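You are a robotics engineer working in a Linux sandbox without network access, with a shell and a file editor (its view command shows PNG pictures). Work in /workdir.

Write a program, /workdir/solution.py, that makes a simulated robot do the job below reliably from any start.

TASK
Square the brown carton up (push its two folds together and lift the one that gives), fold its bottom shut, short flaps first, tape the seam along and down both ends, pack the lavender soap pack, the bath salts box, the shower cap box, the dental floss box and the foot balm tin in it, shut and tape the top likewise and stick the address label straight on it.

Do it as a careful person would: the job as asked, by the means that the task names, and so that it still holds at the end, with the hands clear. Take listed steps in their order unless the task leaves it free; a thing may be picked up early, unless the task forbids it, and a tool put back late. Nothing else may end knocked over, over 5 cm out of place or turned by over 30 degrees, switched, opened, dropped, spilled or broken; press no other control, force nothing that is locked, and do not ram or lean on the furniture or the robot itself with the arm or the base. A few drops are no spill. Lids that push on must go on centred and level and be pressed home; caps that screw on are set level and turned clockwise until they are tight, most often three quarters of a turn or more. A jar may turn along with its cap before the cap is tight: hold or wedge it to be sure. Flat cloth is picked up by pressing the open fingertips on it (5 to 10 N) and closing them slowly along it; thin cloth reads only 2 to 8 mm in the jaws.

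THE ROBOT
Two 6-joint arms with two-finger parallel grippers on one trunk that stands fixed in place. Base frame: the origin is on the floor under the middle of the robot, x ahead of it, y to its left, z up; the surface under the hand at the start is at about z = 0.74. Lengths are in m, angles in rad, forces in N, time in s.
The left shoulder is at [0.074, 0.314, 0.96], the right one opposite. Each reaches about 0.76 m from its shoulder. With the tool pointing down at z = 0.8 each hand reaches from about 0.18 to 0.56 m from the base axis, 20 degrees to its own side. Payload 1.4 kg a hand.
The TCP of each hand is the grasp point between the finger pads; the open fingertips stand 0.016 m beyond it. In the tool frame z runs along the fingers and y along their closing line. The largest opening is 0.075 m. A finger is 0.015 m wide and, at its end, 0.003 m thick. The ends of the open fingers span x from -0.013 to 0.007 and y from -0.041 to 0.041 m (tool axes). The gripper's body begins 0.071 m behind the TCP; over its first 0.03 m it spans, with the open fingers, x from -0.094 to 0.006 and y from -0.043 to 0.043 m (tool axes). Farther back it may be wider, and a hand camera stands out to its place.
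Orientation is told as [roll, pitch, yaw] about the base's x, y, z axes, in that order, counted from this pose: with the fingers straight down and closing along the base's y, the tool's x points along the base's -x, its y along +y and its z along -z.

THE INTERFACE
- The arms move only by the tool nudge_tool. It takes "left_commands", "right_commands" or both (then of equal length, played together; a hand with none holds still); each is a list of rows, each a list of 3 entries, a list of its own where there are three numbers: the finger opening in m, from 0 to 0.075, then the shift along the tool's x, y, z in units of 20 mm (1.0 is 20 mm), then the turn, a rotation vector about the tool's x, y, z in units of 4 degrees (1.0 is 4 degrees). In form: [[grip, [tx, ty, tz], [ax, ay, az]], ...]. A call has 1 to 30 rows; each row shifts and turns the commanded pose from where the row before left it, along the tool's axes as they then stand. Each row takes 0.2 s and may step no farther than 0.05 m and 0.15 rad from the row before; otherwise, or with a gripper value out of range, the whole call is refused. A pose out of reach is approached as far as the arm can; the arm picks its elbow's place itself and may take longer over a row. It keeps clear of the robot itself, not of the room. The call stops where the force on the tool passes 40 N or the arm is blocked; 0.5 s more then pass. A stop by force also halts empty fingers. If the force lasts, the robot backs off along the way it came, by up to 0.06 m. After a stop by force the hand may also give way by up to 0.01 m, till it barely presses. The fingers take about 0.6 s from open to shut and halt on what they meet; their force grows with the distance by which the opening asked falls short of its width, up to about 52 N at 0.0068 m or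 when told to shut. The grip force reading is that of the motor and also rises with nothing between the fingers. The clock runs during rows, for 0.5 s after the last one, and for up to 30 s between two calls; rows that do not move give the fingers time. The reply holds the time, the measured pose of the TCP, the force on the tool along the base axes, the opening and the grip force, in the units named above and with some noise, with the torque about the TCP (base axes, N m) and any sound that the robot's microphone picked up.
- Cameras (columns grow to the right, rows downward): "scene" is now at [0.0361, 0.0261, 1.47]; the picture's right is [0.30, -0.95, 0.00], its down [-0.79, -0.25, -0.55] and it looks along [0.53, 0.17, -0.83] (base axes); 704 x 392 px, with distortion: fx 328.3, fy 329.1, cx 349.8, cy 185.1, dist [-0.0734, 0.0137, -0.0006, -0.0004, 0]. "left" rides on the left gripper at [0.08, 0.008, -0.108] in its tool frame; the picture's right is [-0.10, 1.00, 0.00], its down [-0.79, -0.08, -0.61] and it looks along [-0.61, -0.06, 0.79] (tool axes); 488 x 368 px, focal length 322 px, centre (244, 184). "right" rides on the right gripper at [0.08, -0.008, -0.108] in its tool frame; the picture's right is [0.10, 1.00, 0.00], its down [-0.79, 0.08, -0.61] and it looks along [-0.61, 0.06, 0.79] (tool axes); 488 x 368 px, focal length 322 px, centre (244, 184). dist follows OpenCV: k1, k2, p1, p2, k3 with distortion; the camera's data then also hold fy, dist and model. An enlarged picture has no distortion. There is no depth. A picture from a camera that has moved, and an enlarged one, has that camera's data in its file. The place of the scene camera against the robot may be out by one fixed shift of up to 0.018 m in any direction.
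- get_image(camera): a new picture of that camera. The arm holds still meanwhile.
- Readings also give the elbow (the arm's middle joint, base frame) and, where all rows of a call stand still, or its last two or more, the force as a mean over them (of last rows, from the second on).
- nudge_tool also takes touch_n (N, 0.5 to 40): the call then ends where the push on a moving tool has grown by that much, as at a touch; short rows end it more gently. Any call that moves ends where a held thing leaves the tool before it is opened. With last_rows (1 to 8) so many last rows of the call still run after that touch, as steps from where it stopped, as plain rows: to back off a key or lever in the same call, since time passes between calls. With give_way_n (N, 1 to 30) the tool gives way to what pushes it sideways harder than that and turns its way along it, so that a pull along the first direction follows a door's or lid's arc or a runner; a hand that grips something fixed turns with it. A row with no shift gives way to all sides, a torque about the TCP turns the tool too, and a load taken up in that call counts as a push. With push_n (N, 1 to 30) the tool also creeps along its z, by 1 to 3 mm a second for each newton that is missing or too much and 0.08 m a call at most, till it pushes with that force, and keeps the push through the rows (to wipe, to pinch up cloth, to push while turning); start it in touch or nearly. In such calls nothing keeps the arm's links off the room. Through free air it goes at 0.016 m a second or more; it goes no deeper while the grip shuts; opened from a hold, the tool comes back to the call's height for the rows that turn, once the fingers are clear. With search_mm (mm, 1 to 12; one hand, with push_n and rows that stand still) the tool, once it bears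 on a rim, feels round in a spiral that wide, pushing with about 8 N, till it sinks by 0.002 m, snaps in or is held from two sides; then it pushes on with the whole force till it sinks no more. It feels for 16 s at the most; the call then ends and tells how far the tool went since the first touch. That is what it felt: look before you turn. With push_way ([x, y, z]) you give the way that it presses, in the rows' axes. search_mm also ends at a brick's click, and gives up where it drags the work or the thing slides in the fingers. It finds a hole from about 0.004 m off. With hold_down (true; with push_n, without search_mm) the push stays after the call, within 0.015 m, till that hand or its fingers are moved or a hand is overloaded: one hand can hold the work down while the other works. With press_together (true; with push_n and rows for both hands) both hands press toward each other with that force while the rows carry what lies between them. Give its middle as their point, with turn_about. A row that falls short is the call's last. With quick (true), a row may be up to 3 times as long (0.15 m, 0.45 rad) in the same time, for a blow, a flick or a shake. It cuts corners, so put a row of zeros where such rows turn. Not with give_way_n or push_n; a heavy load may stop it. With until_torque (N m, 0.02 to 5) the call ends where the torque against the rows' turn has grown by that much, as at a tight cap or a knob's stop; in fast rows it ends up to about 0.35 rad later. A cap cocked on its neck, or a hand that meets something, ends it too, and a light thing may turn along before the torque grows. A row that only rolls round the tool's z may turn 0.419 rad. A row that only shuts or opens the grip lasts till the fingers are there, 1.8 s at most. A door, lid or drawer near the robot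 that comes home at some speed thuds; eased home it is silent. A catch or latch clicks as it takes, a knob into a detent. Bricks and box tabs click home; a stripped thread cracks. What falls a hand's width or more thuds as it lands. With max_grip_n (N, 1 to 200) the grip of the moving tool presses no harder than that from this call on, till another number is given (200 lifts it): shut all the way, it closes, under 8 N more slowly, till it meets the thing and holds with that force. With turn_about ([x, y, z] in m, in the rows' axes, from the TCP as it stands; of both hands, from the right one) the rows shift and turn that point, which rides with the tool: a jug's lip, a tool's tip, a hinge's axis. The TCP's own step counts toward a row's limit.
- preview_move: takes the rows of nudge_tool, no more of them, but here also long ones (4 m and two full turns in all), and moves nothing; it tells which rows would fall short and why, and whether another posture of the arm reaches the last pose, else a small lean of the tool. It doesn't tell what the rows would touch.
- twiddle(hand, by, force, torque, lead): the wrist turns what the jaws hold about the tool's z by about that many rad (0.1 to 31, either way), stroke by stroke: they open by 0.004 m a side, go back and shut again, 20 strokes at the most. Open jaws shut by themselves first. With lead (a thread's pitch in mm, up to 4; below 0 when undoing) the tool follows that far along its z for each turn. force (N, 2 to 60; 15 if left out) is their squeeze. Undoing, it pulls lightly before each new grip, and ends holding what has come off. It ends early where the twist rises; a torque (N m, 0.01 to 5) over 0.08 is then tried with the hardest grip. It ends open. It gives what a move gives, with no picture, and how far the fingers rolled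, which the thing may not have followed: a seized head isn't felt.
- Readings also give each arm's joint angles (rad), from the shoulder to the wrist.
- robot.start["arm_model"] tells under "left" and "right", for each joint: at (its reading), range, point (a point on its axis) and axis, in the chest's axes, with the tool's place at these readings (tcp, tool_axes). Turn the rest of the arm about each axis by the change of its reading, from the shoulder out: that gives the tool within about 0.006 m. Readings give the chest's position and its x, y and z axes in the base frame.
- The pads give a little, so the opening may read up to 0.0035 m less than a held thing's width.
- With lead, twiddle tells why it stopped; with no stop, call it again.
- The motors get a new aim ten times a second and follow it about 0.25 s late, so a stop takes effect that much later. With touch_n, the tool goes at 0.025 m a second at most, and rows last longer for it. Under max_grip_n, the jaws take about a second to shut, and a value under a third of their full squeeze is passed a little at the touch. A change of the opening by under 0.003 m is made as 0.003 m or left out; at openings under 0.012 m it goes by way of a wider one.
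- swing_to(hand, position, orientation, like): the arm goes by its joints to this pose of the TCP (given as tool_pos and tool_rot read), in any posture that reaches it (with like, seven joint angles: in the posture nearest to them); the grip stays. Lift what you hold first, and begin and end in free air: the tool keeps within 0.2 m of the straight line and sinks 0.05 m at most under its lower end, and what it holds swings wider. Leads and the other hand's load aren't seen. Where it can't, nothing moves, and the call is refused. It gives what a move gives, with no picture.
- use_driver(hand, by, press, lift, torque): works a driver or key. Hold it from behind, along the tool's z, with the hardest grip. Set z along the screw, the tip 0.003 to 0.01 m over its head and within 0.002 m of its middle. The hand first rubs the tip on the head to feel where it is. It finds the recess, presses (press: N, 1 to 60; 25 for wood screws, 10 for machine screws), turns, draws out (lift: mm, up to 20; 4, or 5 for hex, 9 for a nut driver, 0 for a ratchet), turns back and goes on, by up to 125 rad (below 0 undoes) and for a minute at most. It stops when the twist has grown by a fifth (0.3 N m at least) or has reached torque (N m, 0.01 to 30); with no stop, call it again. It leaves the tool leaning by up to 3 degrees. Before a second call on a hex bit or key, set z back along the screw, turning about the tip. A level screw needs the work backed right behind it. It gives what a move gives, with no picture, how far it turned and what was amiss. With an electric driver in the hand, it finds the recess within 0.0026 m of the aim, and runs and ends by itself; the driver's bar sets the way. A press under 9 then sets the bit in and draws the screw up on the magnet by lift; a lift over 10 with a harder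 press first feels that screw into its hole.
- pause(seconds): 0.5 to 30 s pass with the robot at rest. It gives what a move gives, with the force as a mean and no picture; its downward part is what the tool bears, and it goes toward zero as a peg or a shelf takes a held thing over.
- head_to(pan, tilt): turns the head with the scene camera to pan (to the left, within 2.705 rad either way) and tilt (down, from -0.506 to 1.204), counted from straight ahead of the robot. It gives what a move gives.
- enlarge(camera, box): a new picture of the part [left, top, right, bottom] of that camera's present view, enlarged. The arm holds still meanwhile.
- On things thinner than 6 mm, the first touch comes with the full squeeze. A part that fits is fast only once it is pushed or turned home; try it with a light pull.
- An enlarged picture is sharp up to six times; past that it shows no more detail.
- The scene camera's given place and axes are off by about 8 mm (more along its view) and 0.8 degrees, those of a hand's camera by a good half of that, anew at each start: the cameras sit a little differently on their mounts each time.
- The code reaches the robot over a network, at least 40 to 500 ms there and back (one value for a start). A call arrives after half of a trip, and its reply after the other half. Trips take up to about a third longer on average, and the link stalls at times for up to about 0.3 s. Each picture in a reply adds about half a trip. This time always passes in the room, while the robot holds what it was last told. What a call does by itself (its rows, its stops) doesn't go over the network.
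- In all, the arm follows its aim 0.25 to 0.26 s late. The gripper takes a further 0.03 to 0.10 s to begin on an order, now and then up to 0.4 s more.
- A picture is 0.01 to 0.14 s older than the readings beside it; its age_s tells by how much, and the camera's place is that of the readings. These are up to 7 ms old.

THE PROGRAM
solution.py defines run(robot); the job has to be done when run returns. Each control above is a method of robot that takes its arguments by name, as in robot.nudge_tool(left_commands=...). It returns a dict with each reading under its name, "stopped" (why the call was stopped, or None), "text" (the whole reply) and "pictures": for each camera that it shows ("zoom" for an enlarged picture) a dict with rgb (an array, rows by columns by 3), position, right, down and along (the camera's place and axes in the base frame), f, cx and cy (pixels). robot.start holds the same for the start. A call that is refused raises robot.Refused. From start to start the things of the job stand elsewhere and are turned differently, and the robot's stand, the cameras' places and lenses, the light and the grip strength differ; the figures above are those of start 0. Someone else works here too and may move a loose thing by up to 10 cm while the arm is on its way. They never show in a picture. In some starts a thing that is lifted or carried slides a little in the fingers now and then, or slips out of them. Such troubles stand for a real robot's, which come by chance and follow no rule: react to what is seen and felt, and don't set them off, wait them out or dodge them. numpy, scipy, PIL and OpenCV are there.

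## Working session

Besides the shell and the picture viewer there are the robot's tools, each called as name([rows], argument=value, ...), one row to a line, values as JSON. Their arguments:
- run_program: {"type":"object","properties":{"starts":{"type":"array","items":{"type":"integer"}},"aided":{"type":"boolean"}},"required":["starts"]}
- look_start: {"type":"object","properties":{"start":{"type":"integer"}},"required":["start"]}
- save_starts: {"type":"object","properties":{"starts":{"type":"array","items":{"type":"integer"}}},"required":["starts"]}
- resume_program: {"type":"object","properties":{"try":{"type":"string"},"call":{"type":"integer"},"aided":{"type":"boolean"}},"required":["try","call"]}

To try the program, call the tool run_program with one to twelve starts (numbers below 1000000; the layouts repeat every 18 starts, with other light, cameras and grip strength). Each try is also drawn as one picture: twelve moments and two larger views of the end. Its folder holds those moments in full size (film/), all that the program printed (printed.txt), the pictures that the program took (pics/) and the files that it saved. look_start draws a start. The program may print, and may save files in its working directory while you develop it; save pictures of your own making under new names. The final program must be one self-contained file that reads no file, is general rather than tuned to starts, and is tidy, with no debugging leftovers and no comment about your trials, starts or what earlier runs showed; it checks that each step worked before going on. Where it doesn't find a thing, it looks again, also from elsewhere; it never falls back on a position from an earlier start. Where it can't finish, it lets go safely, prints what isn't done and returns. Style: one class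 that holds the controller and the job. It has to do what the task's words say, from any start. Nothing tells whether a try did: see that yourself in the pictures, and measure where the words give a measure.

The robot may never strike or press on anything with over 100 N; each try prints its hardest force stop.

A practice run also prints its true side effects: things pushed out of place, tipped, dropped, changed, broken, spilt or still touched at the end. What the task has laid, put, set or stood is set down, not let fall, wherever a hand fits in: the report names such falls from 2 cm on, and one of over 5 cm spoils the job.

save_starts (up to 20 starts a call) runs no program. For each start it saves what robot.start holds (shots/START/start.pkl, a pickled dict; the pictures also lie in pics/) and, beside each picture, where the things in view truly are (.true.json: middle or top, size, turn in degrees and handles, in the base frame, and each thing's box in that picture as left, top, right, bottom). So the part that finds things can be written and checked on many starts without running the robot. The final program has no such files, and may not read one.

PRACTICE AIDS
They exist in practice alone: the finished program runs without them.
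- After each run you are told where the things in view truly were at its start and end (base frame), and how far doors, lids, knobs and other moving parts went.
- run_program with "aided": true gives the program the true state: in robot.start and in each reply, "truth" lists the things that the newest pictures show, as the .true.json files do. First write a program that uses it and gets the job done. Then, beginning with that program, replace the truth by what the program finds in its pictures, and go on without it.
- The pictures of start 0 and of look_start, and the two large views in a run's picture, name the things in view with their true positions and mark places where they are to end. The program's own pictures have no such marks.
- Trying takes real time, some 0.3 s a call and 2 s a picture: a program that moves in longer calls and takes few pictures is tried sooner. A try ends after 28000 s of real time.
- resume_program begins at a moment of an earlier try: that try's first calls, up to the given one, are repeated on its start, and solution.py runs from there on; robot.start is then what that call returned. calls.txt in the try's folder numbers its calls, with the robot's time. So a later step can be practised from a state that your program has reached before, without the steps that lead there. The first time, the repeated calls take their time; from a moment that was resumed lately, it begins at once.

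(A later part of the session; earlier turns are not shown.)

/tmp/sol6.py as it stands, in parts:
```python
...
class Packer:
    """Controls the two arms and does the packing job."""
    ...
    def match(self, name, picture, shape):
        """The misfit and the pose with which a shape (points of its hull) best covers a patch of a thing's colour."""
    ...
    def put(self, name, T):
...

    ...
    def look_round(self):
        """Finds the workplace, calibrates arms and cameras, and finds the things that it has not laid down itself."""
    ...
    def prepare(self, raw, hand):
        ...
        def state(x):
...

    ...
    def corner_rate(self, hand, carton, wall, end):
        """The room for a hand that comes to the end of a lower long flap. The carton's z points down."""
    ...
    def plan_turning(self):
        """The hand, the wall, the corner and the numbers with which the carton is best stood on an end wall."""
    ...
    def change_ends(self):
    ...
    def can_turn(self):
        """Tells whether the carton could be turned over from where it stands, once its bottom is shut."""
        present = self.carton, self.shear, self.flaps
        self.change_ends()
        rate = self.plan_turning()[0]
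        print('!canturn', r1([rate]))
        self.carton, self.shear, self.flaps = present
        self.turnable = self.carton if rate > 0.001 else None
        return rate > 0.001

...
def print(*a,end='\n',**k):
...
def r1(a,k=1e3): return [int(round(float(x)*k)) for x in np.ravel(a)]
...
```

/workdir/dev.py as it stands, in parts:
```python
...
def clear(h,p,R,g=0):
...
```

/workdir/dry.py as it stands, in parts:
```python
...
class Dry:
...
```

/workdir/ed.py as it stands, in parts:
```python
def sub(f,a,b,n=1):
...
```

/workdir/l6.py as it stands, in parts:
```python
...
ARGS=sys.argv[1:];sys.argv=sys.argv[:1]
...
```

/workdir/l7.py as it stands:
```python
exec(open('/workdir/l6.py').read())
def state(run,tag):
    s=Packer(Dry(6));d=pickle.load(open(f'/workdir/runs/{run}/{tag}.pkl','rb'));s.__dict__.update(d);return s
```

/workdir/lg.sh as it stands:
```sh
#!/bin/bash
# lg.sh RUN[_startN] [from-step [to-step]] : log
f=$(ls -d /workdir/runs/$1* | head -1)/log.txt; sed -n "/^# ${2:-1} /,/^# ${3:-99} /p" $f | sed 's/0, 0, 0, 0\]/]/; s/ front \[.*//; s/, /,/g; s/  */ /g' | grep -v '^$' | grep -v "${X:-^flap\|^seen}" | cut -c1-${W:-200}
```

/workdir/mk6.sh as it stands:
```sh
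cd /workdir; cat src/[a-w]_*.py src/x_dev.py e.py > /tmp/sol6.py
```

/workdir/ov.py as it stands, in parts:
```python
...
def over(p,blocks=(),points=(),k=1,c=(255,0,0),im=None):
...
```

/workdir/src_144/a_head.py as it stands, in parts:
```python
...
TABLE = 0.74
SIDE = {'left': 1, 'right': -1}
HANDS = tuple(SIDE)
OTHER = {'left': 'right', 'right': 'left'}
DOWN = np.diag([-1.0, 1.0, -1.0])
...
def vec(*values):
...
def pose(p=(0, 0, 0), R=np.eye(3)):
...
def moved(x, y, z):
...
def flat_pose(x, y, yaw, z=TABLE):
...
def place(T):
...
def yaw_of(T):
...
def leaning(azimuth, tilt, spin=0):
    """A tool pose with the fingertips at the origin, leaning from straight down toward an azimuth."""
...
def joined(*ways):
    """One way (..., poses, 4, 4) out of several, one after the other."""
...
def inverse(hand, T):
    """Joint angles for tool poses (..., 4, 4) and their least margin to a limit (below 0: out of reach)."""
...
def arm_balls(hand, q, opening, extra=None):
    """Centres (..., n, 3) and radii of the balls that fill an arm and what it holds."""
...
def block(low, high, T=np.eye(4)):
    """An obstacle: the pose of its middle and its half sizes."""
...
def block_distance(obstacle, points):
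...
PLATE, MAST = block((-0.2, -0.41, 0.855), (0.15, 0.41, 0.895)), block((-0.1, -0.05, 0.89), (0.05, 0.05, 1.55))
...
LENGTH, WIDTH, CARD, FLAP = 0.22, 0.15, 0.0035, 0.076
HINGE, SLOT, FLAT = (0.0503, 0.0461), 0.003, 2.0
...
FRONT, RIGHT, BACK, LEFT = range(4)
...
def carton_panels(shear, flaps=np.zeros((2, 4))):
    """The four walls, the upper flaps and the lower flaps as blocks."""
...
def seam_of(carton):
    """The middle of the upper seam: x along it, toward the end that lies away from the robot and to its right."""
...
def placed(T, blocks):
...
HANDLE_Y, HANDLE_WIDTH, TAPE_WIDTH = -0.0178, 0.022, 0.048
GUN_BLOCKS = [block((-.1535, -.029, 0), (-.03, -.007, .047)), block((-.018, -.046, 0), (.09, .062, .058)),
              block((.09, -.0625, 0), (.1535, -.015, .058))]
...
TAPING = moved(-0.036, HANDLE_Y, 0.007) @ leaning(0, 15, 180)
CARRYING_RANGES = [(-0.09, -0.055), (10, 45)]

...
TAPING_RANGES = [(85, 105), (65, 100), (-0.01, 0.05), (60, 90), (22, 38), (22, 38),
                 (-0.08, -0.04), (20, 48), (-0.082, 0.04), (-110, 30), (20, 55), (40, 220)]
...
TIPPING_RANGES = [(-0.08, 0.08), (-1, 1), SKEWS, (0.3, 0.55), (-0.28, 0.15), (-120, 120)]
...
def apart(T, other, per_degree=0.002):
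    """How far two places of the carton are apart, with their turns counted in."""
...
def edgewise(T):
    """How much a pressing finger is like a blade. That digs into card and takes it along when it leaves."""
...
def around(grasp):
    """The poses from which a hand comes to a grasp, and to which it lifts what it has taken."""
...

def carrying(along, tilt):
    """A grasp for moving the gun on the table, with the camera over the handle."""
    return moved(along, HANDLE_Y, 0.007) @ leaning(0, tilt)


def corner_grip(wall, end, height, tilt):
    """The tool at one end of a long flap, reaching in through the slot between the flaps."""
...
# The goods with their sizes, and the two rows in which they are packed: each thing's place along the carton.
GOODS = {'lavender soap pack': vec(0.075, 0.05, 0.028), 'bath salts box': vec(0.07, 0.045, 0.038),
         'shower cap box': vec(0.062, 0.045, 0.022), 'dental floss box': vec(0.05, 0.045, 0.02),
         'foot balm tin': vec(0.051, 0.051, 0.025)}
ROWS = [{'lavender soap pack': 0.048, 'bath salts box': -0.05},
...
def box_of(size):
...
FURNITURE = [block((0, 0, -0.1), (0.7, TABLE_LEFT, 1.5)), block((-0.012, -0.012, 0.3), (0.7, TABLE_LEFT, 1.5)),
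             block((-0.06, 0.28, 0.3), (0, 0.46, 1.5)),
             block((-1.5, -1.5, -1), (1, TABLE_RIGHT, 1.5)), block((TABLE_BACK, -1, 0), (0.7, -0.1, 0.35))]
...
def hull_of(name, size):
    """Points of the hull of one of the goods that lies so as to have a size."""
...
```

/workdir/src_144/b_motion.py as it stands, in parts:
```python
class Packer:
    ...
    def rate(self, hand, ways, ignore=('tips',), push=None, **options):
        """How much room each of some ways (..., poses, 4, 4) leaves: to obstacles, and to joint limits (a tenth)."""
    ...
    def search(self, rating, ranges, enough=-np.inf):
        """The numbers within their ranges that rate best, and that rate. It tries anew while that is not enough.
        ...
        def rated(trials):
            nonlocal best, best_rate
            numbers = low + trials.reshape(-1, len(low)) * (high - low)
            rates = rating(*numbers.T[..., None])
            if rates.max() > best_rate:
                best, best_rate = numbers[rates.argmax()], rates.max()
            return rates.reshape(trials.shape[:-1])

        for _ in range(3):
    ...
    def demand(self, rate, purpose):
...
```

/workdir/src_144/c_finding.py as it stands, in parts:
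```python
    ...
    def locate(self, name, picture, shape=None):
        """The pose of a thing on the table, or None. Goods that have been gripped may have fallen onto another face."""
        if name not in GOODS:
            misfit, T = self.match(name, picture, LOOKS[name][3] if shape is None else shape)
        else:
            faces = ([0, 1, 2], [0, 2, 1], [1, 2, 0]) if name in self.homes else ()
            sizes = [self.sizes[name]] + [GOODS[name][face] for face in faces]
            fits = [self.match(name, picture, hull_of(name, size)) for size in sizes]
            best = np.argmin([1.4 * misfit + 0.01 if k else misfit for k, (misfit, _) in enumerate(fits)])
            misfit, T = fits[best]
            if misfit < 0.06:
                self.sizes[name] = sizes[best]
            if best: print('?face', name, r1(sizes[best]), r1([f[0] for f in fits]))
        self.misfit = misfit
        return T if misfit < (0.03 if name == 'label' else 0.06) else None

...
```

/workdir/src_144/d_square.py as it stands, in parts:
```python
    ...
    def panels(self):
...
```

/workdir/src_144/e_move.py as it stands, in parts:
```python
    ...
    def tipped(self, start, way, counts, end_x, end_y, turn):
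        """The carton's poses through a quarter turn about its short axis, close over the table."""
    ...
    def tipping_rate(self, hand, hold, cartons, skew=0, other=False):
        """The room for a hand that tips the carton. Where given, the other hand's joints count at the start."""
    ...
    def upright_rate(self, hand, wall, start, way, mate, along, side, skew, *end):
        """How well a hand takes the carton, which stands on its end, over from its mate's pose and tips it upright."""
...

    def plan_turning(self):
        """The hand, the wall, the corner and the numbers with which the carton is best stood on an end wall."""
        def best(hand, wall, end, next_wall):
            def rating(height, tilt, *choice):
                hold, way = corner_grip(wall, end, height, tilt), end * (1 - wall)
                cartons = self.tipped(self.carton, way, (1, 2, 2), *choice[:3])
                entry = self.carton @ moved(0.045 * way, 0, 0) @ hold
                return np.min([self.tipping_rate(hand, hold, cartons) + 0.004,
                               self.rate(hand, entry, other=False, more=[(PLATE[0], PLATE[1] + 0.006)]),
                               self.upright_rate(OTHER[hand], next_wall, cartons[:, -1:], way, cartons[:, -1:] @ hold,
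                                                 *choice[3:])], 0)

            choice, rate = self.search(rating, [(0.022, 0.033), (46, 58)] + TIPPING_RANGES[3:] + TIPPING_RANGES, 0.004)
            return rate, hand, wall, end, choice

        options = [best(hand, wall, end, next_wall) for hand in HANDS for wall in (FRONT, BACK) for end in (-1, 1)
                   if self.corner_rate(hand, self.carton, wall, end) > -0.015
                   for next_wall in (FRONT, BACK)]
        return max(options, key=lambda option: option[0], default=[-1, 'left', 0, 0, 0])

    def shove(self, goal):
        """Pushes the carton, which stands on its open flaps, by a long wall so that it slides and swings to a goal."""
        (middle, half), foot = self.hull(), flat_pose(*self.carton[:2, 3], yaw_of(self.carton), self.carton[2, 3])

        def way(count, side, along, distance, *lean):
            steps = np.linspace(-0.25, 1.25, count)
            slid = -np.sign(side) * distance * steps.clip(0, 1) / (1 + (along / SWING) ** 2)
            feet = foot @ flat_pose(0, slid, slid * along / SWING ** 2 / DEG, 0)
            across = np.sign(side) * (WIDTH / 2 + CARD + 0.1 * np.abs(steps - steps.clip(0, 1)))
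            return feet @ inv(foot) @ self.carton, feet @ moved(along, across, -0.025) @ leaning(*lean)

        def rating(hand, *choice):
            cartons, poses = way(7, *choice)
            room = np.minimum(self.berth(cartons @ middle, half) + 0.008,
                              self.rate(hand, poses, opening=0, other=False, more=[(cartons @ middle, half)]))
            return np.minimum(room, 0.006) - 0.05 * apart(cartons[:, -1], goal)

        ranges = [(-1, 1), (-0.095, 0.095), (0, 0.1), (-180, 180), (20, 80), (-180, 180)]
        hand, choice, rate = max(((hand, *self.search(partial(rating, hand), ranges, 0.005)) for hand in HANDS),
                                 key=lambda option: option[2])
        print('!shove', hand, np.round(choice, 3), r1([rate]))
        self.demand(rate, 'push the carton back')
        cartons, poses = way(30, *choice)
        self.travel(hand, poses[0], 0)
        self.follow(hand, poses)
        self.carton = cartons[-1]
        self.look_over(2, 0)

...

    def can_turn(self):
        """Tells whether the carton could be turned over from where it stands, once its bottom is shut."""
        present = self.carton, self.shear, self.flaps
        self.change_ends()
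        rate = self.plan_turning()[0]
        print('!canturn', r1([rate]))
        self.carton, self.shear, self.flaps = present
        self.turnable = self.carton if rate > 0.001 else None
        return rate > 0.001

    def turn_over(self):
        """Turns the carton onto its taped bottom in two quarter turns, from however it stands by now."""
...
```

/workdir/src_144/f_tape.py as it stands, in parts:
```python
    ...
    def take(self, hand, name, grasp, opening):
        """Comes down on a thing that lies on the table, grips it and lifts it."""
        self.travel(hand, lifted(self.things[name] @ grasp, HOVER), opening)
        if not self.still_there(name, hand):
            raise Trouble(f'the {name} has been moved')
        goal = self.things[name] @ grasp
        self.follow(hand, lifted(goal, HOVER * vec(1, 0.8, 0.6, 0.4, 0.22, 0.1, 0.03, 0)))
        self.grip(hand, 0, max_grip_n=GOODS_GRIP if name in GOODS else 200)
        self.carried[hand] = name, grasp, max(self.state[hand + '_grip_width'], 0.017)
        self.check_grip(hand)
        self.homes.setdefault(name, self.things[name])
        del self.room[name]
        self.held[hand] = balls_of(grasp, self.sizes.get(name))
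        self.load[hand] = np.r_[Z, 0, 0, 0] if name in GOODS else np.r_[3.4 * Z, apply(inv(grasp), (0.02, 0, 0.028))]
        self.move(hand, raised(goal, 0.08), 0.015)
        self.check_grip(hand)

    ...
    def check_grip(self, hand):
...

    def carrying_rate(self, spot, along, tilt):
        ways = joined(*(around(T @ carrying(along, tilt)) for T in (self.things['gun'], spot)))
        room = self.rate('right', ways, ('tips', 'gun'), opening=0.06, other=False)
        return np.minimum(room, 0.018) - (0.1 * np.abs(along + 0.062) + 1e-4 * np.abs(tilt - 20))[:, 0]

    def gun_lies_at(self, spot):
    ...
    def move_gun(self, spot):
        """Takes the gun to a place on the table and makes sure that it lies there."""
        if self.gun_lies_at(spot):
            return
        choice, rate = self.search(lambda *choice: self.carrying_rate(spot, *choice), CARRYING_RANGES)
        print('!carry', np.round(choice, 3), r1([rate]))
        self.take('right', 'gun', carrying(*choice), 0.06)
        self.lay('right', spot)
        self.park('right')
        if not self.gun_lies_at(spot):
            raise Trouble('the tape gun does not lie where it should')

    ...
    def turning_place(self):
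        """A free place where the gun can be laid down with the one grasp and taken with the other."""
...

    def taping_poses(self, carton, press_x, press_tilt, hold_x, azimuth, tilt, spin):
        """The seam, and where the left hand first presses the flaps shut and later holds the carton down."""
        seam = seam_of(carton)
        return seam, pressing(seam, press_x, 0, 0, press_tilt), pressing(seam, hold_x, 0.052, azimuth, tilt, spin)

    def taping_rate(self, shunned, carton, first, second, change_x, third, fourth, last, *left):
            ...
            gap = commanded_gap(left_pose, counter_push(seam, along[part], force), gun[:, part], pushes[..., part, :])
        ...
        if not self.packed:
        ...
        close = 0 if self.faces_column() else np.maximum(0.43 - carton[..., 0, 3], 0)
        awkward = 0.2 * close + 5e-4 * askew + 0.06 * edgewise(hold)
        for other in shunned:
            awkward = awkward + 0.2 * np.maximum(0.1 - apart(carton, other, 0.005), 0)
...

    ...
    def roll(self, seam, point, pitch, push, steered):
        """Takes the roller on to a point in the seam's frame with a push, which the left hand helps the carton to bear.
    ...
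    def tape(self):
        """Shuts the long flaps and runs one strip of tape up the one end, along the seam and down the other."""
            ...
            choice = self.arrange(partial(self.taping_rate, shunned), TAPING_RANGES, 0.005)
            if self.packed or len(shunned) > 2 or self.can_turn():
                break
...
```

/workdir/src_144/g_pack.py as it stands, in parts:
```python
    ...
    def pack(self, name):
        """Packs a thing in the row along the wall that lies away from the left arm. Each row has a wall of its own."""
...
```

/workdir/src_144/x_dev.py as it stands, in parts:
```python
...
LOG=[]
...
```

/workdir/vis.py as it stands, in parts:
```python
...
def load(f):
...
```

```bash
cd /workdir && ./mk6.sh && cat > /tmp/t3.py <<'E'
import os;os.environ['OMP_NUM_THREADS']='1'
exec(open('/tmp/sol6.py').read())
from PIL import Image
class R:
    Refused=KeyError;start=pickle.load(open('/workdir/shots/11/start.pkl','rb'))
s=Packer(R())
for h in HANDS:
    T=moved(0.25,0.42*SIDE[h],1.0)@leaning(25*SIDE[h],5);s.state[h+'_tool_pos']=T[:3,3];s.state[h+'_tool_rot']=Rotation.from_matrix(T[:3,:3]@DOWN).as_euler('xyz')
s.table=flat_pose(.507,.056,0);s.room['furniture']=placed(s.table,FURNITURE);n='dental floss box'
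for z in ('532','535','536','537'):
    z=f'/workdir/runs/144_start155/pics/{z}_zoom.png'
    raw=json.load(open(z[:-4]+'.json'));raw['rgb']=np.array(Image.open(z).convert('RGB'));p=s.prepare(raw,None)
    builtins.print([(round(m,3),T is not None and r1(T[:2,3])+[round(yaw_of(T))]) for f in ([0,1,2],[0,2,1],[1,2,0]) for m,T in [s.match(n,p,hull_of(n,GOODS[n][f]))]])
E
cat > /tmp/t4.py <<'E'
exec(open('/workdir/l6.py').read())
s=Packer(Dry(15));s.look_round();s.homes['gun']=s.things['gun']
for n,v in {'lavender soap pack':(.405,.323,75),'bath salts box':(.492,.264,-71),'shower cap box':(.582,.262,-70),'dental floss box':(.609,.453,93),'foot balm tin':(.516,.367,0),'label':(.768,-.033,31),'gun':(.451,-.372,-67)}.items(): s.put(n,flat_pose(*v))
builtins.print(r1(s.table[:2,3]),yaw_of(s.table),r1(s.homes['gun'][:2,3]),yaw_of(s.homes['gun']))
s.carton=flat_pose(.46,-.141,161,TABLE+HINGE[0]+FLAP);s.shear=90.;s.flaps=np.array([[90.]*4,[0.]*4]);s.change_ends()
builtins.print('z',s.carton[2,3],[(h,w,e,r1([s.corner_rate(h,s.carton,w,e)])) for h in HANDS for w in (FRONT,BACK) for e in (-1,1)])
t=time.time();r=s.plan_turning();builtins.print('with gun',r1(r[:1]),r[1:4],np.round(r[4],2),time.time()-t)
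del s.room['gun'];r=s.plan_turning();builtins.print('no gun',r1(r[:1]),r[1:4],np.round(r[4],2))
E
(python3 /tmp/t3.py 2>&1 | sed 's/np.float64//g') & python3 /tmp/t4.py 2>&1 | grep -v '^!'; wait; grep -h '^!canturn\|^!end \|^!shove' runs/1[1-4]*/log.txt | cut -c1-24 | awk '{printf "%s %s; ", $1,$2}' | sed 's/!canturn/c/g; s/!end/E/g'; grep -n "^TIPPING_RANGES\|^TAPING_RANGES" -A2 src/a_head.py
```

```text
[((0.127), [221, 58, -178]), ((0.074), [217, 57, -177]), ((0.052), [216, 57, 3])]
[((0.128), [221, 59, 3]), ((0.083), [217, 57, -178]), ((0.063), [216, 57, -178])]
[((0.15), [211, 62, -7]), ((0.053), [212, 58, 179]), ((0.056), [214, 56, -176])]
[((0.129), [221, 57, -178]), ((0.083), [217, 57, -178]), ((0.061), [216, 56, -177])]
[642, 222] 0.0 [562, -378] 0.0
z 0.8663 [('left', 0, -1, [-61]), ('left', 0, 1, [-450]), ('left', 2, -1, [-515]), ('left', 2, 1, [-43]), ('right', 0, -1, [5]), ('right', 0, 1, [-284]), ('right', 2, -1, [-222]), ('right', 2, 1, [-43])]
with gun [-22] ('right', 0, -1) [  0.03  46.98   0.45  -0.25 -71.74  -0.02   0.57  19.09   0.49   0.12  94.6 ] 11.395020484924316
no gun [-18] ('right', 0, -1) [  0.02  46.     0.46  -0.28 -75.7   -0.02  -0.43 -13.89   0.46   0.06 -17.1 ]
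c [6]; E [6]; c [0]; c [6]; E [6]; E [6]; c [6]; E [4]; c [6]; E [6]; c [6]; E [6]; c [5]; E [5]; c [5]; E [5]; c [6]; E [6]; c [6]; E [6]; c [6]; c [6]; c [6]; E [6]; c [6]; E [6]; c [6]; c [6]; c [6]; c [6]; c [6]; c [6]; c [6]; E [5]; c [6]; E [6]; c [5]; E [6]; c [6]; E [6]; c [6]; E [6]; c [5]; E [5]; c [4]; E [4]; c [6]; c [-21]; c [-21]; c [-21]; c [5]; c [6]; c [6]; E [6]; c [6]; E [6]; c [6]; E [5]; c [6]; E [6]; E [6]; E [6]; E [-1000]; c [6]; E [6]; c [6]; E [6]; c [6]; E [6]; c [6]; E [6]; c [4]; E [4]; c [6]; E [6]; c [6]; E [6]; c [6]; E [6]; c [6]; E [5]; E [6]; c [6]; E [6]; E [6]; E [6]; E [6]; E [6]; E [6]; E [6]; c [6]; c [4]; E [6]; c [6]; E [2]; c [1]; E [2]; c [6]; E [6]; E [6]; E [4]; E [6]; E [6]; c [6]; E [6]; E [5]; E [6]; E [4]; E [5]; E [6]; E [6]; c [6]; E [6]; c [6]; c [6]; c [6]; c [6]; c [6]; c [5]; c [6]; c [4]; E [5]; c [6]; E [6]; c [5]; E [6]; E [6]; c [6]; E [6]; c [6]; E [6]; c [5]; E [1]; c [6]; E [6]; c [6]; E [6]; c [6]; c [6]; c [6]; c [6]; c [6]; c [6]; c [6]; c [5]; E [1]; c [6]; E [6]; c [6]; E [6]; c [6]; E [6]; c [6]; E [6]; c [6]; E [6]; c [6]; E [6]; c [6]; E [6]; c [6]; E [-1000]; E [-1000]; E [-1000]; E [-1000]; E [-1000]; E [-1000]; E [-1000]; c [6]; E [6]; c [6]; E [6]; c [3]; E [4]; c [6]; E [6]; c [6]; E [6]; c [2]; E [5]; c [6]; E [6]; c [5]; E [5]; !shove left; E [3]; c [6]; E [3]; c [6]; E [4]; c [6]; E [6]; c [6]; E [3]; c [6]; c [6]; E [6]; c [6]; E [6]; c [6]; E [3]; c [6]; E [2]; c [6]; E [6]; 403:TAPING_RANGES = [(85, 105), (65, 100), (-0.01, 0.05), (60, 90), (22, 38), (22, 38),
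404-                 (-0.08, -0.04), (20, 48), (-0.082, 0.04), (-110, 30), (20, 55), (40, 220)]
405-ALONG_WALL, ALONG_TOP, GENTLY = 6.0, 8.0, 2.6
--
411:TIPPING_RANGES = [(-0.08, 0.08), (-1, 1), SKEWS, (0.3, 0.55), (-0.28, 0.15), (-120, 120)]
412-# How far from its middle the carton rubs on the table, as a mean.
413-SWING = 0.115
```

```bash
cd /workdir && cat > /tmp/t4.py <<'E'
exec(open('/workdir/l6.py').read())
s=Packer(Dry(15));s.look_round();s.homes['gun']=s.things['gun']
for n,v in {'lavender soap pack':(.405,.323,75),'bath salts box':(.492,.264,-71),'shower cap box':(.582,.262,-70),'dental floss box':(.609,.453,93),'foot balm tin':(.516,.367,0),'label':(.768,-.033,31),'gun':(.451,-.372,-67)}.items(): s.put(n,flat_pose(*v))
s.shear=90.;s.flaps=np.array([[52.,88,52,88],[0.]*4])
for c in eval(ARGS[0]):
    s.carton=flat_pose(*c,TABLE+HINGE[0]+FLAP);s.flaps=np.array([[52.,88,52,88],[0.]*4])
    s.put('gun',flat_pose(.451,-.372,-67))
    tr=s.search(partial(s.taping_rate,[],s.carton),TAPING_RANGES,0.005)[1]
    s.change_ends()
    cr=[(h[0],w,e,r1([r])[0]) for h in HANDS for w in (FRONT,BACK) for e in (-1,1) if (r:=s.corner_rate(h,s.carton,w,e))>-.03]
    a=s.plan_turning();del s.room['gun'];b=s.plan_turning()
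    builtins.print(c,'tape',r1([tr]),cr,'gun',r1(a[:1]),a[1:4],'nogun',r1(b[:1]),b[1:4],np.round(b[4],2),flush=True)
E
python3 /tmp/t4.py "[(.46,-.12,-50),(.46,-.02,-50),(.45,.05,-45)]" 2>&1 | grep -v '^!' &  python3 /tmp/t4.py "[(.48,-.14,-35),(.44,-.07,-60),(.48,-.05,-35)]" 2>&1 | grep -v '^!'; wait; P=runs/144_start159/pics; python3 mont.py v/b.png 5 0.5 $(ls $P/*zoom.png | sort -t/ -k4 -n | awk -F/ '{split($4,a,"_"); if (a[1]>150 && a[1]<245) print}') runs/144_start159/film/0[13]*.png; for r in 110_start15 125_start105; do grep -h '^!park\|^!canturn\|^found gun\|^found label' runs/$r/log.txt | head -8;  W=150 ./lg.sh $r 6 7 | grep '^!there\|^!here'; done; grep -l "canturn \[-21" runs/*/log.txt
```

```text
(0.46, -0.12, -50) tape [-5] [('r', 0, 1, 12)] gun [6] ('right', 0, 1) nogun [6] ('right', 0, 1) [  0.03  49.06   0.49  -0.06 -32.58   0.01  -0.58 -11.1    0.47   0.05 -53.66]
(0.46, -0.02, -50) tape [-15] [('r', 0, 1, -8)] gun [1] ('right', 0, 1) nogun [1] ('right', 0, 1) [  0.03  46.84   0.51  -0.14 -41.01  -0.03  -0.48 -22.56   0.49   0.06 -49.36]
(0.45, 0.05, -45) tape [-47] [] gun [-1000] ['left', 0, 0] nogun [-1000] ['left', 0, 0] 0
(0.48, -0.14, -35) tape [13] [('r', 0, 1, -6), ('r', 2, -1, 49)] gun [-1] ('right', 0, 1) nogun [0] ('right', 2, -1) [  0.03  47.38   0.43  -0.28 -59.23   0.04  -0.39  -4.11   0.49   0.07 -20.31]
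(0.44, -0.07, -60) tape [-23] [('r', 0, -1, -18), ('r', 0, 1, -18)] gun [-1000] ['left', 0, 0] nogun [-35] ('right', 0, -1) [ 0.03 46.    0.37 -0.14 97.98 -0.03  0.22 62.77  0.49  0.02 -8.87]
(0.48, -0.05, -35) tape [-4] [('r', 0, 1, -6)] gun [-1] ('right', 0, 1) nogun [-1] ('right', 0, 1) [  0.03  46.     0.45  -0.09 -62.43  -0.05  -0.48 -23.66   0.48   0.02 -30.31]
found gun s [553, -298, 20] [12, 16, 1] 4
found label s [773, -14, 32] [5, 19, 1] 9
!park [  0.441  -0.356 -68.489  -0.062  20.194] [48]
found gun r [554, -300, 21] [13, 14, 2] 38
found gun s [434, -355, -68] [14, 12, 2] 7
!canturn [0]
!canturn [6]
found gun r [439, -358, -68] [19, 9, 2] 27
!here [ 91.996 90.805 0.047 90. 38. 37.368 -0.072 15. 0.003 -35.579 20. 163.011] [-227]
!there [ 0.49 -0.058 -31.219 87.422 76.441 0.047 81.177 31.191 34.215 -0.072 26.459 -0.039 -55.346 51.499 102.852] [12]
!here [ 91.861 85.906 0.05 84.452 29.239 33.176 -0.059 26.267 -0.04 -56.588 51.738 102.29 ] [14]
!here [ 91.311 90.214 0.049 86.234 36.283 35.354 -0.059 25.82 -0.039 -60.905 49.231 103.692] [-6]
!there [ 0.467 -0.09 132.651 93.175 85.323 0.05 82.038 33.549 30.698 -0.067 38.487 -0.082 -51.156 54.917 131.957] [11]
!here [ 93.749 94.652 0.05 90. 37.106 27.63 -0.076 25.949 -0.082 -52.04 55. 133.11 ] [12]
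found gun s [553, -291, 20] [12, 23, 1] 6
found label s [771, -5, 32] [3, 28, 1] 4
!park [  0.452  -0.35  -63.788  -0.059  22.133] [47]
found gun r [558, -295, 21] [17, 19, 2] 38
found gun s [445, -348, -64] [14, 19, 2] 6
!canturn [1]
found gun r [451, -354, -64] [20, 13, 2] 28
found gun r [449, -354, -64] [20, 14, 2] 32
!here [99.048 98.303 0.05 90. 26.893 22. -0.05 37.831 -0.082 19.174 45.531 81.68 ] [-69]
!there [ 0.491 -0.048 149.869 86.847 77.605 0.049 82.988 30.214 35.558 -0.059 37.49 -0.072 -76.186 46.305 188.026] [12]
!here [ 91.523 92.681 0.046 90. 28.754 37.586 -0.08 22.186 -0.043 -62.82 47.462 114.767] [13]
runs/117_start62/log.txt
```

View /workdir/v/b.png

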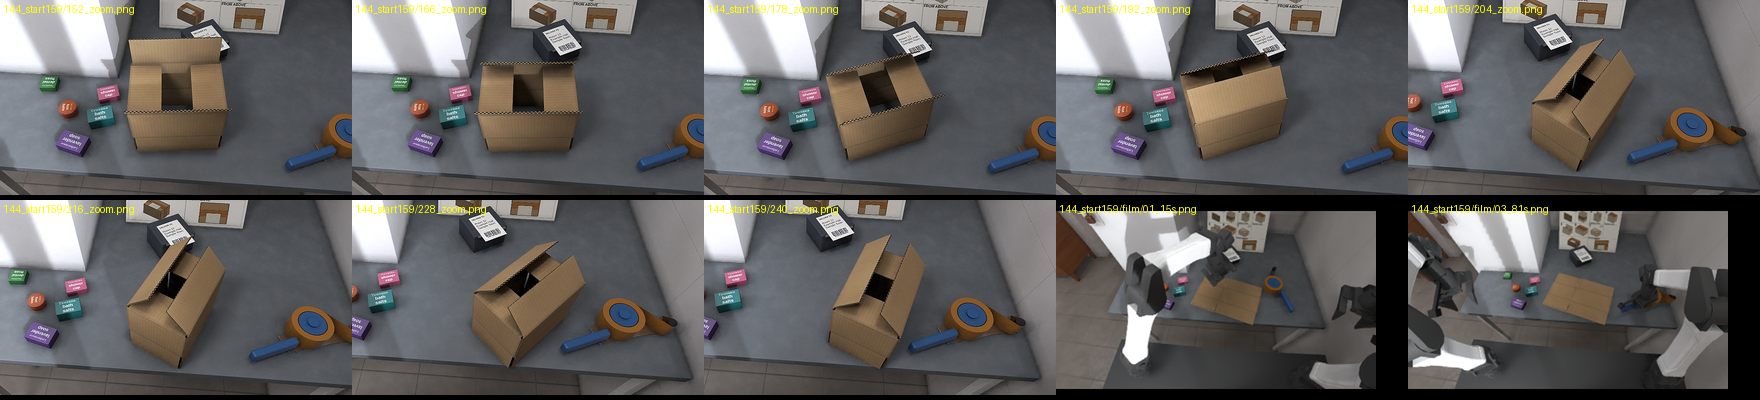

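```bash
cd /workdir && grep -n "^from\|^import" src/a_head.py; grep -n "def apart" -A4 src/a_head.py; grep -n "def leaning" -A4 src/a_head.py; grep -n "turnable\|self.homes" src/*.py | cut -c1-170; cat > /tmp/t5.py <<'E'
exec(open('/workdir/l7.py').read())
import glob
def gap(s,gun,carton):
    arm,radii=arm_balls('right',inverse('right',around(gun@TAPING))[0],0.06)
    P=placed(carton,carton_panels(90.,np.array([[52.,88,52,88],[0.]*4]))[:8])
    B=block((-0.1135,-0.0785,-0.2),(0.1135,0.0785,0.02),seam_of(carton))
    return r1([min((block_distance(p,arm)-radii).min() for p in P),(block_distance(B,arm)-radii).min()])
out=[]
for f in sorted(glob.glob('/workdir/runs/1[1-4]*/s*.pkl')):
    run,tag=f.split('/')[-2],f.split('/')[-1][:-4]
    if not os.path.exists(f'/workdir/runs/{run}/log.txt'): continue
    L=open(f'/workdir/runs/{run}/log.txt').read()
    k='T' if f'# {tag[1:]} laying the label' in L else 'B' if f'# {tag[1:]} turning the carton' in L else None
    if k:
        d=pickle.load(open(f,'rb'));out.append((gap(None,d['things']['gun'],d['carton']),k,run,int(run.split('start')[1])%18))
builtins.print(len(out),*sorted(out)[:22],sep='\n')
s=Packer(Dry(9));s.look_round();s.homes['gun']=s.things['gun']
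G=flat_pose(.48,-.489,-175);s.put('gun',G);s.carton=flat_pose(.435,-.214,124,.792);s.shear=90.;s.flaps=np.array([[52.,88,52,88],[90.]*4])
for flip in (0,180):
  for al in (-.04,-.06,-.09):
    row=[]
    for t in (-30,-20,-10,0,10):
        W=around(G@moved(al,HANDLE_Y,.007)@leaning(0,t,flip))
        row.append((t,r1([inverse('right',W)[1].min()/10])[0],r1([s.rate('right',W,('tips','gun'),opening=.06,other=False,more=placed(G,GUN_BLOCKS[1:]))])[0],r1([s.rate('right',W,('tips','gun'),opening=.06,other=False,more=s.panels())])[0]))
    builtins.print(flip,al,row)
E
python3 /tmp/t5.py 2>&1 | grep -v '^!'; grep -h '^!carry' runs/1[1-4]*/log.txt | awk '{print $NF}' | sort | uniq -c | tr '\n' ' '
```

```text
1:from contextlib import suppress
2:from functools import partial
4:import cv2
5:import numpy as np
6:from scipy.optimize import least_squares
7:from scipy.sparse.csgraph import dijkstra
8:from scipy.spatial.transform import Rotation
422:def apart(T, other, per_degree=0.002):
423-    """How far two places of the carton are apart, with their turns counted in."""
424-    turn = np.abs(wrap(yaw_of(T) - yaw_of(other), 180))
425-    return np.linalg.norm(place(T - other), axis=-1) + per_degree * turn
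426-
110:def leaning(azimuth, tilt, spin=0):
111-    """A tool pose with the fingertips at the origin, leaning from straight down toward an azimuth."""
112-    return spun(Z, azimuth) @ spun(-Y, tilt) @ pose(R=DOWN) @ spun(-Z, spin) @ moved(0, 0, -TIP)
113-
114-
src/b_motion.py:12:        self.things, self.homes, self.packed, self.sizes, self.weight = {}, {}, {}, dict(GOODS), 1.0
src/b_motion.py:14:        self.stands, self.turnable = [], None
src/c_finding.py:45:            faces = ([0, 1, 2], [0, 2, 1], [1, 2, 0]) if name in self.homes else ()
src/c_finding.py:193:        for name in (name for name in THINGS if name not in self.homes):
src/e_move.py:25:            room = self.standing_room(carton, placed(self.homes['gun'], GUN_BLOCKS))
src/e_move.py:298:        if rate < -0.004 and self.turnable is not None:
src/e_move.py:299:            self.shove(self.turnable)
src/e_move.py:370:        self.turnable = self.carton if rate > 0.001 else None
src/f_tape.py:14:        self.homes.setdefault(name, self.things[name])
src/f_tape.py:92:        self.homes.setdefault('gun', self.things['gun'])
src/w_job.py:38:                 ('putting the tape gun back', lambda: self.move_gun(self.homes['gun']))]
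140
([5, 5], 'B', '110_start15', 15)
([7, 4], 'T', '110_start9', 9)
([15, 14], 'B', '110_start9', 9)
([16, 12], 'T', '120_start81', 9)
([16, 13], 'T', '132_start135', 9)
([18, 16], 'T', '110_start43', 7)
([18, 17], 'B', '132_start135', 9)
([19, 18], 'B', '120_start81', 9)
([19, 18], 'B', '132_start117', 9)
([21, 19], 'T', '132_start117', 9)
([59, 59], 'B', '120_start71', 17)
([67, 67], 'B', '125_start105', 15)
([69, 62], 'T', '110_start36', 0)
([75, 75], 'B', '110_start53', 17)
([79, 67], 'T', '125_start105', 15)
([79, 74], 'B', '120_start72', 0)
([82, 75], 'T', '131_start101', 11)
([91, 85], 'B', '131_start110', 2)
([96, 91], 'T', '117_start57', 3)
([98, 97], 'B', '110_start36', 0)
([99, 94], 'T', '117_start66', 12)
([101, 92], 'T', '110_start15', 15)
0 -0.04 [(-30, -56, -56, -56), (-20, -56, -56, -56), (-10, -58, -58, -58), (0, -60, -60, -60), (10, -65, -65, -65)]
0 -0.06 [(-30, -59, -59, -59), (-20, -58, -58, -58), (-10, -60, -60, -60), (0, -62, -62, -62), (10, -66, -66, -66)]
0 -0.09 [(-30, -62, -62, -62), (-20, -62, -62, -62), (-10, -63, -63, -63), (0, -65, -65, -65), (10, -86, -86, -86)]
180 -0.04 [(-30, 109, -6, 43), (-20, 79, 2, 45), (-10, 46, 10, 46), (0, -30, -30, -30), (10, -67, -67, -67)]
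180 -0.06 [(-30, 99, 2, 43), (-20, 69, 19, 45), (-10, 23, 23, 23), (0, -45, -45, -45), (10, -83, -83, -83)]
180 -0.09 [(-30, 81, 2, 43), (-20, 43, 24, 43), (-10, -34, -34, -34), (0, -67, -67, -67), (10, -108, -108, -108)]
      5 [-138]       2 [-155]       1 [-4]       2 [-78]      12 [17]     117 [18] 
```

```bash
cd /workdir && cat > /tmp/p.py <<'E'
from ed import sub
sub('a_head.py',"CARRYING_RANGES = [(-0.09, -0.055), (10, 45)]","CARRYING_RANGES = [(-0.09, -0.055), (-25, 45), (-1, 1)]")
sub('a_head.py','''def carrying(along, tilt):
    """A grasp for moving the gun on the table, with the camera over the handle."""
    return moved(along, HANDLE_Y, 0.007) @ leaning(0, tilt)''','''def carrying(along, tilt, flip):
    """A grasp for moving the gun on the table, with the camera over the handle or, flipped, over the roll."""
    return moved(along, HANDLE_Y, 0.007) @ leaning(0, tilt, 180 * (flip > 0))''')
sub('a_head.py',"""(-0.28, 0.15), (-120, 120)]
""","""(-0.28, 0.15), (-120, 120)]
TURNING_RANGES = [(0.022, 0.033), (46, 58)] + TIPPING_RANGES[3:] + TIPPING_RANGES
""")
sub('a_head.py',"from functools import partial\n","from functools import partial\nfrom itertools import product\n")
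sub('f_tape.py','''    def carrying_rate(self, spot, along, tilt):
        ways = joined(*(around(T @ carrying(along, tilt)) for T in (self.things['gun'], spot)))
        room = self.rate('right', ways, ('tips', 'gun'), opening=0.06, other=False)
        return np.minimum(room, 0.018) - (0.1 * np.abs(along + 0.062) + 1e-4 * np.abs(tilt - 20))[:, 0]
''','''    def carrying_rate(self, spot, along, tilt, flip):
        room = np.min([self.rate('right', around(T @ carrying(along, tilt, flip)), ('tips', 'gun'), opening=0.06,
                                 other=False, more=placed(T, GUN_BLOCKS[1:])) for T in (self.things['gun'], spot)], 0)
        awkward = 0.1 * np.abs(along + 0.062) + 1e-4 * np.abs(tilt - 20) + 0.006 * (flip > 0)
        return np.minimum(room, 0.018) - awkward[:, 0]
''')
sub('f_tape.py',"self.search(lambda *choice: self.carrying_rate(spot, *choice), CARRYING_RANGES)","self.search(partial(self.carrying_rate, spot), CARRYING_RANGES, 0.015)")
sub('f_tape.py','''        self.take('right', 'gun', carrying(*choice), 0.06)''','''        self.demand(rate + 0.01, 'take the tape gun')
        self.take('right', 'gun', carrying(*choice), 0.06)''')
sub('f_tape.py','''    def taping_poses(self''','''    def put_gun_back(self):
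        """Lays the gun where it lay at first, by way of another place where one grasp will not do."""
        if self.search(partial(self.carrying_rate, self.homes['gun']), CARRYING_RANGES, 0.015)[1] < -0.008:
            self.move_gun(self.turning_place())
        self.move_gun(self.homes['gun'])

    def taping_poses(self''')
sub('w_job.py',"lambda: self.move_gun(self.homes['gun']))]","self.put_gun_back)]")
sub('f_tape.py','''        awkward = 0.2 * close + 5e-4 * askew + 0.06 * edgewise(hold)
''','''        arm, radii = arm_balls('right', inverse('right', around(self.things['gun'] @ TAPING))[0], 0.06)
        cramped = np.maximum(0.018 - (block_distance(box[0], arm) - radii).min((-1, -2)), 0)[..., None]
        awkward = 0.2 * close + 5e-4 * askew + 0.06 * edgewise(hold) + 0.7 * cramped
''')
sub('f_tape.py','''        self.check_grip(hand)
        self.homes.setdefault(name, self.things[name])
''','''        self.check_grip(hand)
''')
sub('f_tape.py','''        goal = self.things[name] @ grasp
''','''        self.homes.setdefault(name, self.things[name])
        goal = self.things[name] @ grasp
''')
sub('c_finding.py','''        if name not in GOODS:
            misfit, T = self.match(''','''        handled = name in GOODS and name in self.homes
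        limit = 0.03 if name == 'label' else 0.06 + 0.005 * self.failures * handled
        if name not in GOODS:
            misfit, T = self.match(''')
sub('c_finding.py',"if name in self.homes else ()","if handled else ()")
sub('c_finding.py',"            if misfit < 0.06:","            if misfit < limit:")
sub('c_finding.py',"misfit < (0.03 if name == 'label' else 0.06) else None","misfit < limit else None")
s=open('src/e_move.py').read()
a,b=s.index("    def plan_turning(self):"),s.index("    def shove(self, goal):")
s=s[:a]+'''    def turning_rate(self, carton, hand, wall, end, next_wall, height, tilt, *choice):
        """The room for a hand that stands the carton on an end wall, and for the other hand that tips it upright."""
        hold, way = corner_grip(wall, end, height, tilt), end * (1 - wall)
        cartons, entry = self.tipped(carton, way, (1, 2, 2), *choice[:3]), carton @ moved(0.045 * way, 0, 0) @ hold
        return np.min([self.tipping_rate(hand, hold, cartons) + 0.004,
                       self.rate(hand, entry, other=False, more=[(PLATE[0], PLATE[1] + 0.006)]),
                       self.upright_rate(OTHER[hand], next_wall, cartons[:, -1:], way, cartons[:, -1:] @ hold,
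                                         *choice[3:])], 0)

    def plan_turning(self):
        """The hand, the wall, the corner and the numbers with which the carton is best stood on an end wall."""
        def best(hand, wall, end, next_wall):
            rating = partial(self.turning_rate, self.carton, hand, wall, end, next_wall)
            choice, rate = self.search(rating, TURNING_RANGES, 0.004)
            return rate, hand, wall, end, choice

        options = [best(hand, wall, end, next_wall) for hand in HANDS for wall in (FRONT, BACK) for end in (-1, 1)
                   if self.corner_rate(hand, self.carton, wall, end) > -0.015
                   for next_wall in (FRONT, BACK)]
        return max(options, key=lambda option: option[0], default=[-1, 'left', 0, 0, 0])

    def turnable_place(self):
        """A pose near the carton's present one from which it can be turned over."""
        def shifted(x, y, turn):
            return pose(place(self.carton)) @ flat_pose(x, y, turn, 0) @ pose(R=self.carton[:3, :3])

        def rating(grips, x, y, turn, *choice):
            carton = shifted(x, y, turn)
            return self.turning_rate(carton, 'right', *grips, *choice) - 0.02 * apart(carton[:, 0], self.carton)

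        ranges = [(-0.07, 0.07), (-0.1, 0.1), (-45, 45)] + TURNING_RANGES
        choice, rate = max((self.search(partial(rating, grips), ranges)
                            for grips in product((FRONT, BACK), (-1, 1), (FRONT, BACK))), key=lambda fit: fit[1])
        print('!turnable', np.round(choice[:3], 3), r1([rate]))
        self.demand(rate, 'turn the carton over')
        return shifted(*choice[:3])

'''+s[b:]
open('src/e_move.py','w').write(s)
sub('e_move.py','''        if rate < -0.004 and self.turnable is not None:
            self.shove(self.turnable)
''','''        if rate < -0.004:
            self.shove(self.turnable_place())
''')
sub('e_move.py','''    def can_turn(self):
        """Tells whether the carton could be turned over from where it stands, once its bottom is shut."""''','''    def room_to_turn(self):
        """The room that there will be for turning the carton over from where it stands, once its bottom is shut."""''')
sub('e_move.py','''        self.turnable = self.carton if rate > 0.001 else None
        return rate > 0.001
''','''        return rate
''')
sub('f_tape.py',"or self.can_turn():","or self.room_to_turn() > 0.001 - 0.002 * len(shunned):")
sub('b_motion.py',"self.stands, self.turnable = [], None","self.stands = []")
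E
PYTHONPATH=. python3 /tmp/p.py && ./mk6.sh && grep -n "can_turn\|turnable" dry.py; cat > /tmp/t4.py <<'E'
exec(open('/workdir/l6.py').read())
s=Packer(Dry(15));s.look_round();s.homes['gun']=s.things['gun']
for n,v in {'lavender soap pack':(.405,.323,75),'bath salts box':(.492,.264,-71),'shower cap box':(.582,.262,-70),'dental floss box':(.609,.453,93),'foot balm tin':(.516,.367,0),'label':(.768,-.033,31),'gun':(.451,-.372,-67)}.items(): s.put(n,flat_pose(*v))
s.carton=flat_pose(.46,-.141,161,TABLE+HINGE[0]+FLAP);s.shear=90.;s.flaps=np.array([[90.]*4,[0.]*4])
for s.failures in range(4):
    t=time.time()
    try: s.turn_over();break
    except Trouble as e: builtins.print('trouble',e,r1(place(s.carton)),yaw_of(s.carton))
    finally: builtins.print(''.join(l for l in LOG if l[0]=='!'),time.time()-t);LOG.clear()
E
cat > /tmp/t5.py <<'E'
exec(open('/workdir/l6.py').read())
def show(): builtins.print(''.join(l[:200].replace('\n','')+'\n' for l in LOG if l[0] in '!?' and not l.startswith('!lag')));LOG.clear()
s=Packer(Dry(9));s.look_round();s.homes['gun']=s.things['gun']
G=flat_pose(.48,-.489,-175);s.put('gun',G);s.carton=flat_pose(.435,-.214,124,.792);s.shear=90.;s.flaps=np.array([[52.,88,52,88],[90.]*4]);s.packed={'x':box_of(vec(.05,.05,.02))}
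try: s.tape()
except Trouble as e: builtins.print('trouble',e)
show();s.put('gun',G);s.put_gun_back();show()
s=Packer(Dry(11));s.look_round();s.homes['gun']=s.things['gun'];n='dental floss box'
for k in list(GOODS)[:3]: del s.room[k]
s.put('foot balm tin',flat_pose(.236,.22,0));s.sizes[n]=GOODS[n][[0,2,1]];s.put(n,flat_pose(.208,.046,-174))
s.carton=flat_pose(.347,-.139,-148,.792);s.shear=90.;s.flaps=np.array([[0.,-7,0,-5],[90.]*4])
try: s.pack(n)
except Trouble as e: builtins.print('trouble',e)
show()
E
python3 /tmp/t4.py > /tmp/o4.txt 2>&1 & python3 /tmp/t5.py 2>&1 | sed 's/  */ /g' | cut -c1-200; wait; cat /tmp/o4.txt | cut -c1-200
```

```text
!park [ -0.089 -0.695 -130. -0.062 -10.652 0.942] [47]
!carry [-0.062 -9.807 0.188] [9]
~ [-1, 0, 0, 1, 6, -1]~~ [-1, 0, 0, 1, 6, -1]!here [ 93.246 93.625 -0.004 85.388 22.547 34.468 -0.054 39.045 -0.082 -51.694 54.962 136.213] [3]
!there [ 0.43 -0.202 128.677 103.564 85.782 0.004 83.672 26.164 33.617 -0.072 40.159 -0.081 -63.936 46.294 149.323] [6]
!drag 1 [0] left 0 [ 0.08 1. 63. ] [430, -202, 129] [0]
!here [ 89.261 95.578 0.032 88.284 35.637 37.141 -0.073 26.225 -0.082 -64.826 47.107 152.519] [10]
~ [1, -3, -1, -4, -3, 0]~~ [1, -3, -1, -4, -3, 0]~ [-1, 0, 0, 1, 8, -1]~~ [-1, 0, 0, 1, 8, -1]!park [ -0.089 -0.695 -130. -0.062 -10.652 0.942] [47]
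!carry [-0.062 -9.807 0.188] [9]
!here [ 93.246 93.625 -0.004 85.388 22.547 34.468 -0.054 39.045 -0.082 -51.694 54.962 136.213] [3]
!there [ 0.43 -0.202 128.677 103.564 85.782 0.004 83.672 26.164 33.617 -0.072 40.159 -0.081 -63.936 46.294 149.323] [6]
!drag 1 [0] left 0 [ 0.08 1. 63. ] [430, -202, 129] [0]
!here [ 89.261 95.578 0.032 88.284 35.637 37.141 -0.073 26.225 -0.082 -64.826 47.107 152.519] [10]

!park [ -0.105 -0.693 -130. -0.062 -10.967 0.503] [47]
!carry [-0.062 -9.76 0.387] [9]
~ [-1, 0, 0, -1, 6, -1]~~ [-1, 0, 0, -1, 6, -1]!carry [-0.081 8.454 -0.522] [14]
~ [1, -1, 0, -2, -3, -1]!park [ -0.105 -0.693 -130. -0.062 -10.967 0.503] [47]
!carry [-0.062 -9.76 0.387] [9]
!carry [-0.081 8.454 -0.522] [14]

!here [0.637] [10]
!pack dental floss box [-141.85 0.56 -19.89 -8. 18. 7.31 0.01 -0.04 -1.01 -0.4 ] [3]
!cmdgap [320, 138, 7] take 2314
!cmdgap [320, 138, 7] grip 845
!lag [-3, 2, -3]!lag [-3, 1, -3]!lag [-3, 6, 3]!lag [-3, 6, 3]!here [0.637] [10]
!pack dental floss box [-141.85 0.56 -19.89 -8. 18. 7.31 0.01 -0.04 -1.01 -0.4 ] [3]
!cmdgap [320, 138, 7] take 2314
!cmdgap [320, 138, 7] grip 845

!turnable [  0.037  -0.02  -13.931] [5]
!shove left [  0.272   0.095   0.051 -56.952  73.08    2.104] [3]
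!end [-23] right 0 -1 [  0.03  46.76   0.46  -0.26 -60.41  -0.01   0.89  12.5    0.49   0.11  96.04]
trouble there is no room to turn the carton over [450, -170, 866] -31.53597494022964
!turnable [  0.037  -0.02  -13.931] [5]
!shove left [  0.272   0.095   0.051 -56.952  73.08    2.104] [3]
!end [-23] right 0 -1 [  0.03  46.76   0.46  -0.26 -60.41  -0.01   0.89  12.5    0.49   0.11  96.04]
 41.73241829872131
!turnable [ 0.035 -0.021 -8.492] [5]
!shove right [ -0.304  -0.095   0.035  74.169  52.632 -80.074] [4]
!end [-10] right 2 1 [  0.03  46.     0.51   0.02 -24.63  -0.02   0.29 -10.96   0.47   0.07 106.93]
trouble there is no room to turn the carton over [461, -152, 866] -40.02774665724052
!turnable [ 0.035 -0.021 -8.492] [5]
!shove right [ -0.304  -0.095   0.035  74.169  52.632 -80.074] [4]
!end [-10] right 2 1 [  0.03  46.     0.51   0.02 -24.63  -0.02   0.29 -10.96   0.47   0.07 106.93]
 53.69278001785278
!turnable [ 0.025  0.006 -1.843] [6]
!shove right [  -0.265   -0.021    0.021  107.56    48.629 -133.958] [5]
!end [5] right 2 1 [  0.03  48.37   0.52  -0.09 -36.6   -0.06  -0.8  -23.53   0.45   0.07 -27.7 ]
!hold [ -0.07  -0.04 -45.09  26.76 122.98] [12]
!upright [13] left 2 [ -0.06  -0.88 -26.     0.47  -0.04 -55.54]
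!turnable [ 0.025  0.006 -1.843] [6]
!shove right [  -0.265   -0.021    0.021  107.56    48.629 -133.958] [5]
!end [5] right 2 1 [  0.03  48.37   0.52  -0.09 -36.6   -0.06  -0.8  -23.53   0.45   0.07 -27.7 ]
!hold [ -0.07  -0.04 -45.09  26.76 122.98] [12]
!upright [13] left 2 [ -0.06  -0.88 -26.     0.47  -0.04 -55.54]
 61.707417488098145
```

```bash
cd /workdir && cat > /tmp/p.py <<'E'
from ed import sub
sub('e_move.py','''        """A pose near the carton's present one from which it can be turned over."""
        def shifted(x, y, turn):
            return pose(place(self.carton)) @ flat_pose(x, y, turn, 0) @ pose(R=self.carton[:3, :3])

        def rating(grips, x, y, turn, *choice):
            carton = shifted(x, y, turn)
            return self.turning_rate(carton, 'right', *grips, *choice) - 0.02 * apart(carton[:, 0], self.carton)
''','''        """A pose from which the carton can be turned over, and to which it is easily pushed."""
        def rating(grips, x, y, turn, *choice):
            effort = 0.12 * np.abs(x) + 0.01 * np.abs(y) + 0.1 * np.maximum(0.0025 * np.abs(turn) - np.abs(y), 0)
            return self.turning_rate(self.carton @ flat_pose(x, y, turn, 0), 'right', *grips, *choice) - effort[:, 0]
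''')
sub('e_move.py',"return shifted(*choice[:3])","return self.carton @ flat_pose(*choice[:3], 0)")
E
PYTHONPATH=. python3 /tmp/p.py && ./mk6.sh && cp /tmp/sol6.py /tmp/sol.py && sed -i "s/builtins.print(''.join(l for l in LOG if l\[0\]=='!'),time/builtins.print(time/" /tmp/t4.py && (SOL=/tmp/sol.py python3 dry.py -q 6 > /tmp/o6.txt 2>&1 &  (python3 /tmp/t4.py; SOL=/tmp/sol.py python3 dry.py -q 9) > /tmp/o4.txt 2>&1; wait); cat /tmp/o4.txt /tmp/o6.txt | cut -c1-250
```

```text
!turnable [-0.001 -0.09  22.082] [5]
!shove right [-0.84  -0.048  0.1   91.486 62.448 28.513] [5]
!end [6] right 2 1 [  0.03  48.95   0.46  -0.08 -40.28  -0.01  -0.47 -22.71   0.46   0.07 -45.16]
!hold [ -0.05  -0.06 -37.58  19.91 110.51] [14]
!upright [13] left 2 [ -0.05  -0.45 -21.71   0.47  -0.03 -55.38]
38.34402298927307
9 calls 494 cpu 144 drags 8 gaps 0 
6 calls 545 cpu 236 drags 9 gaps 8 
```

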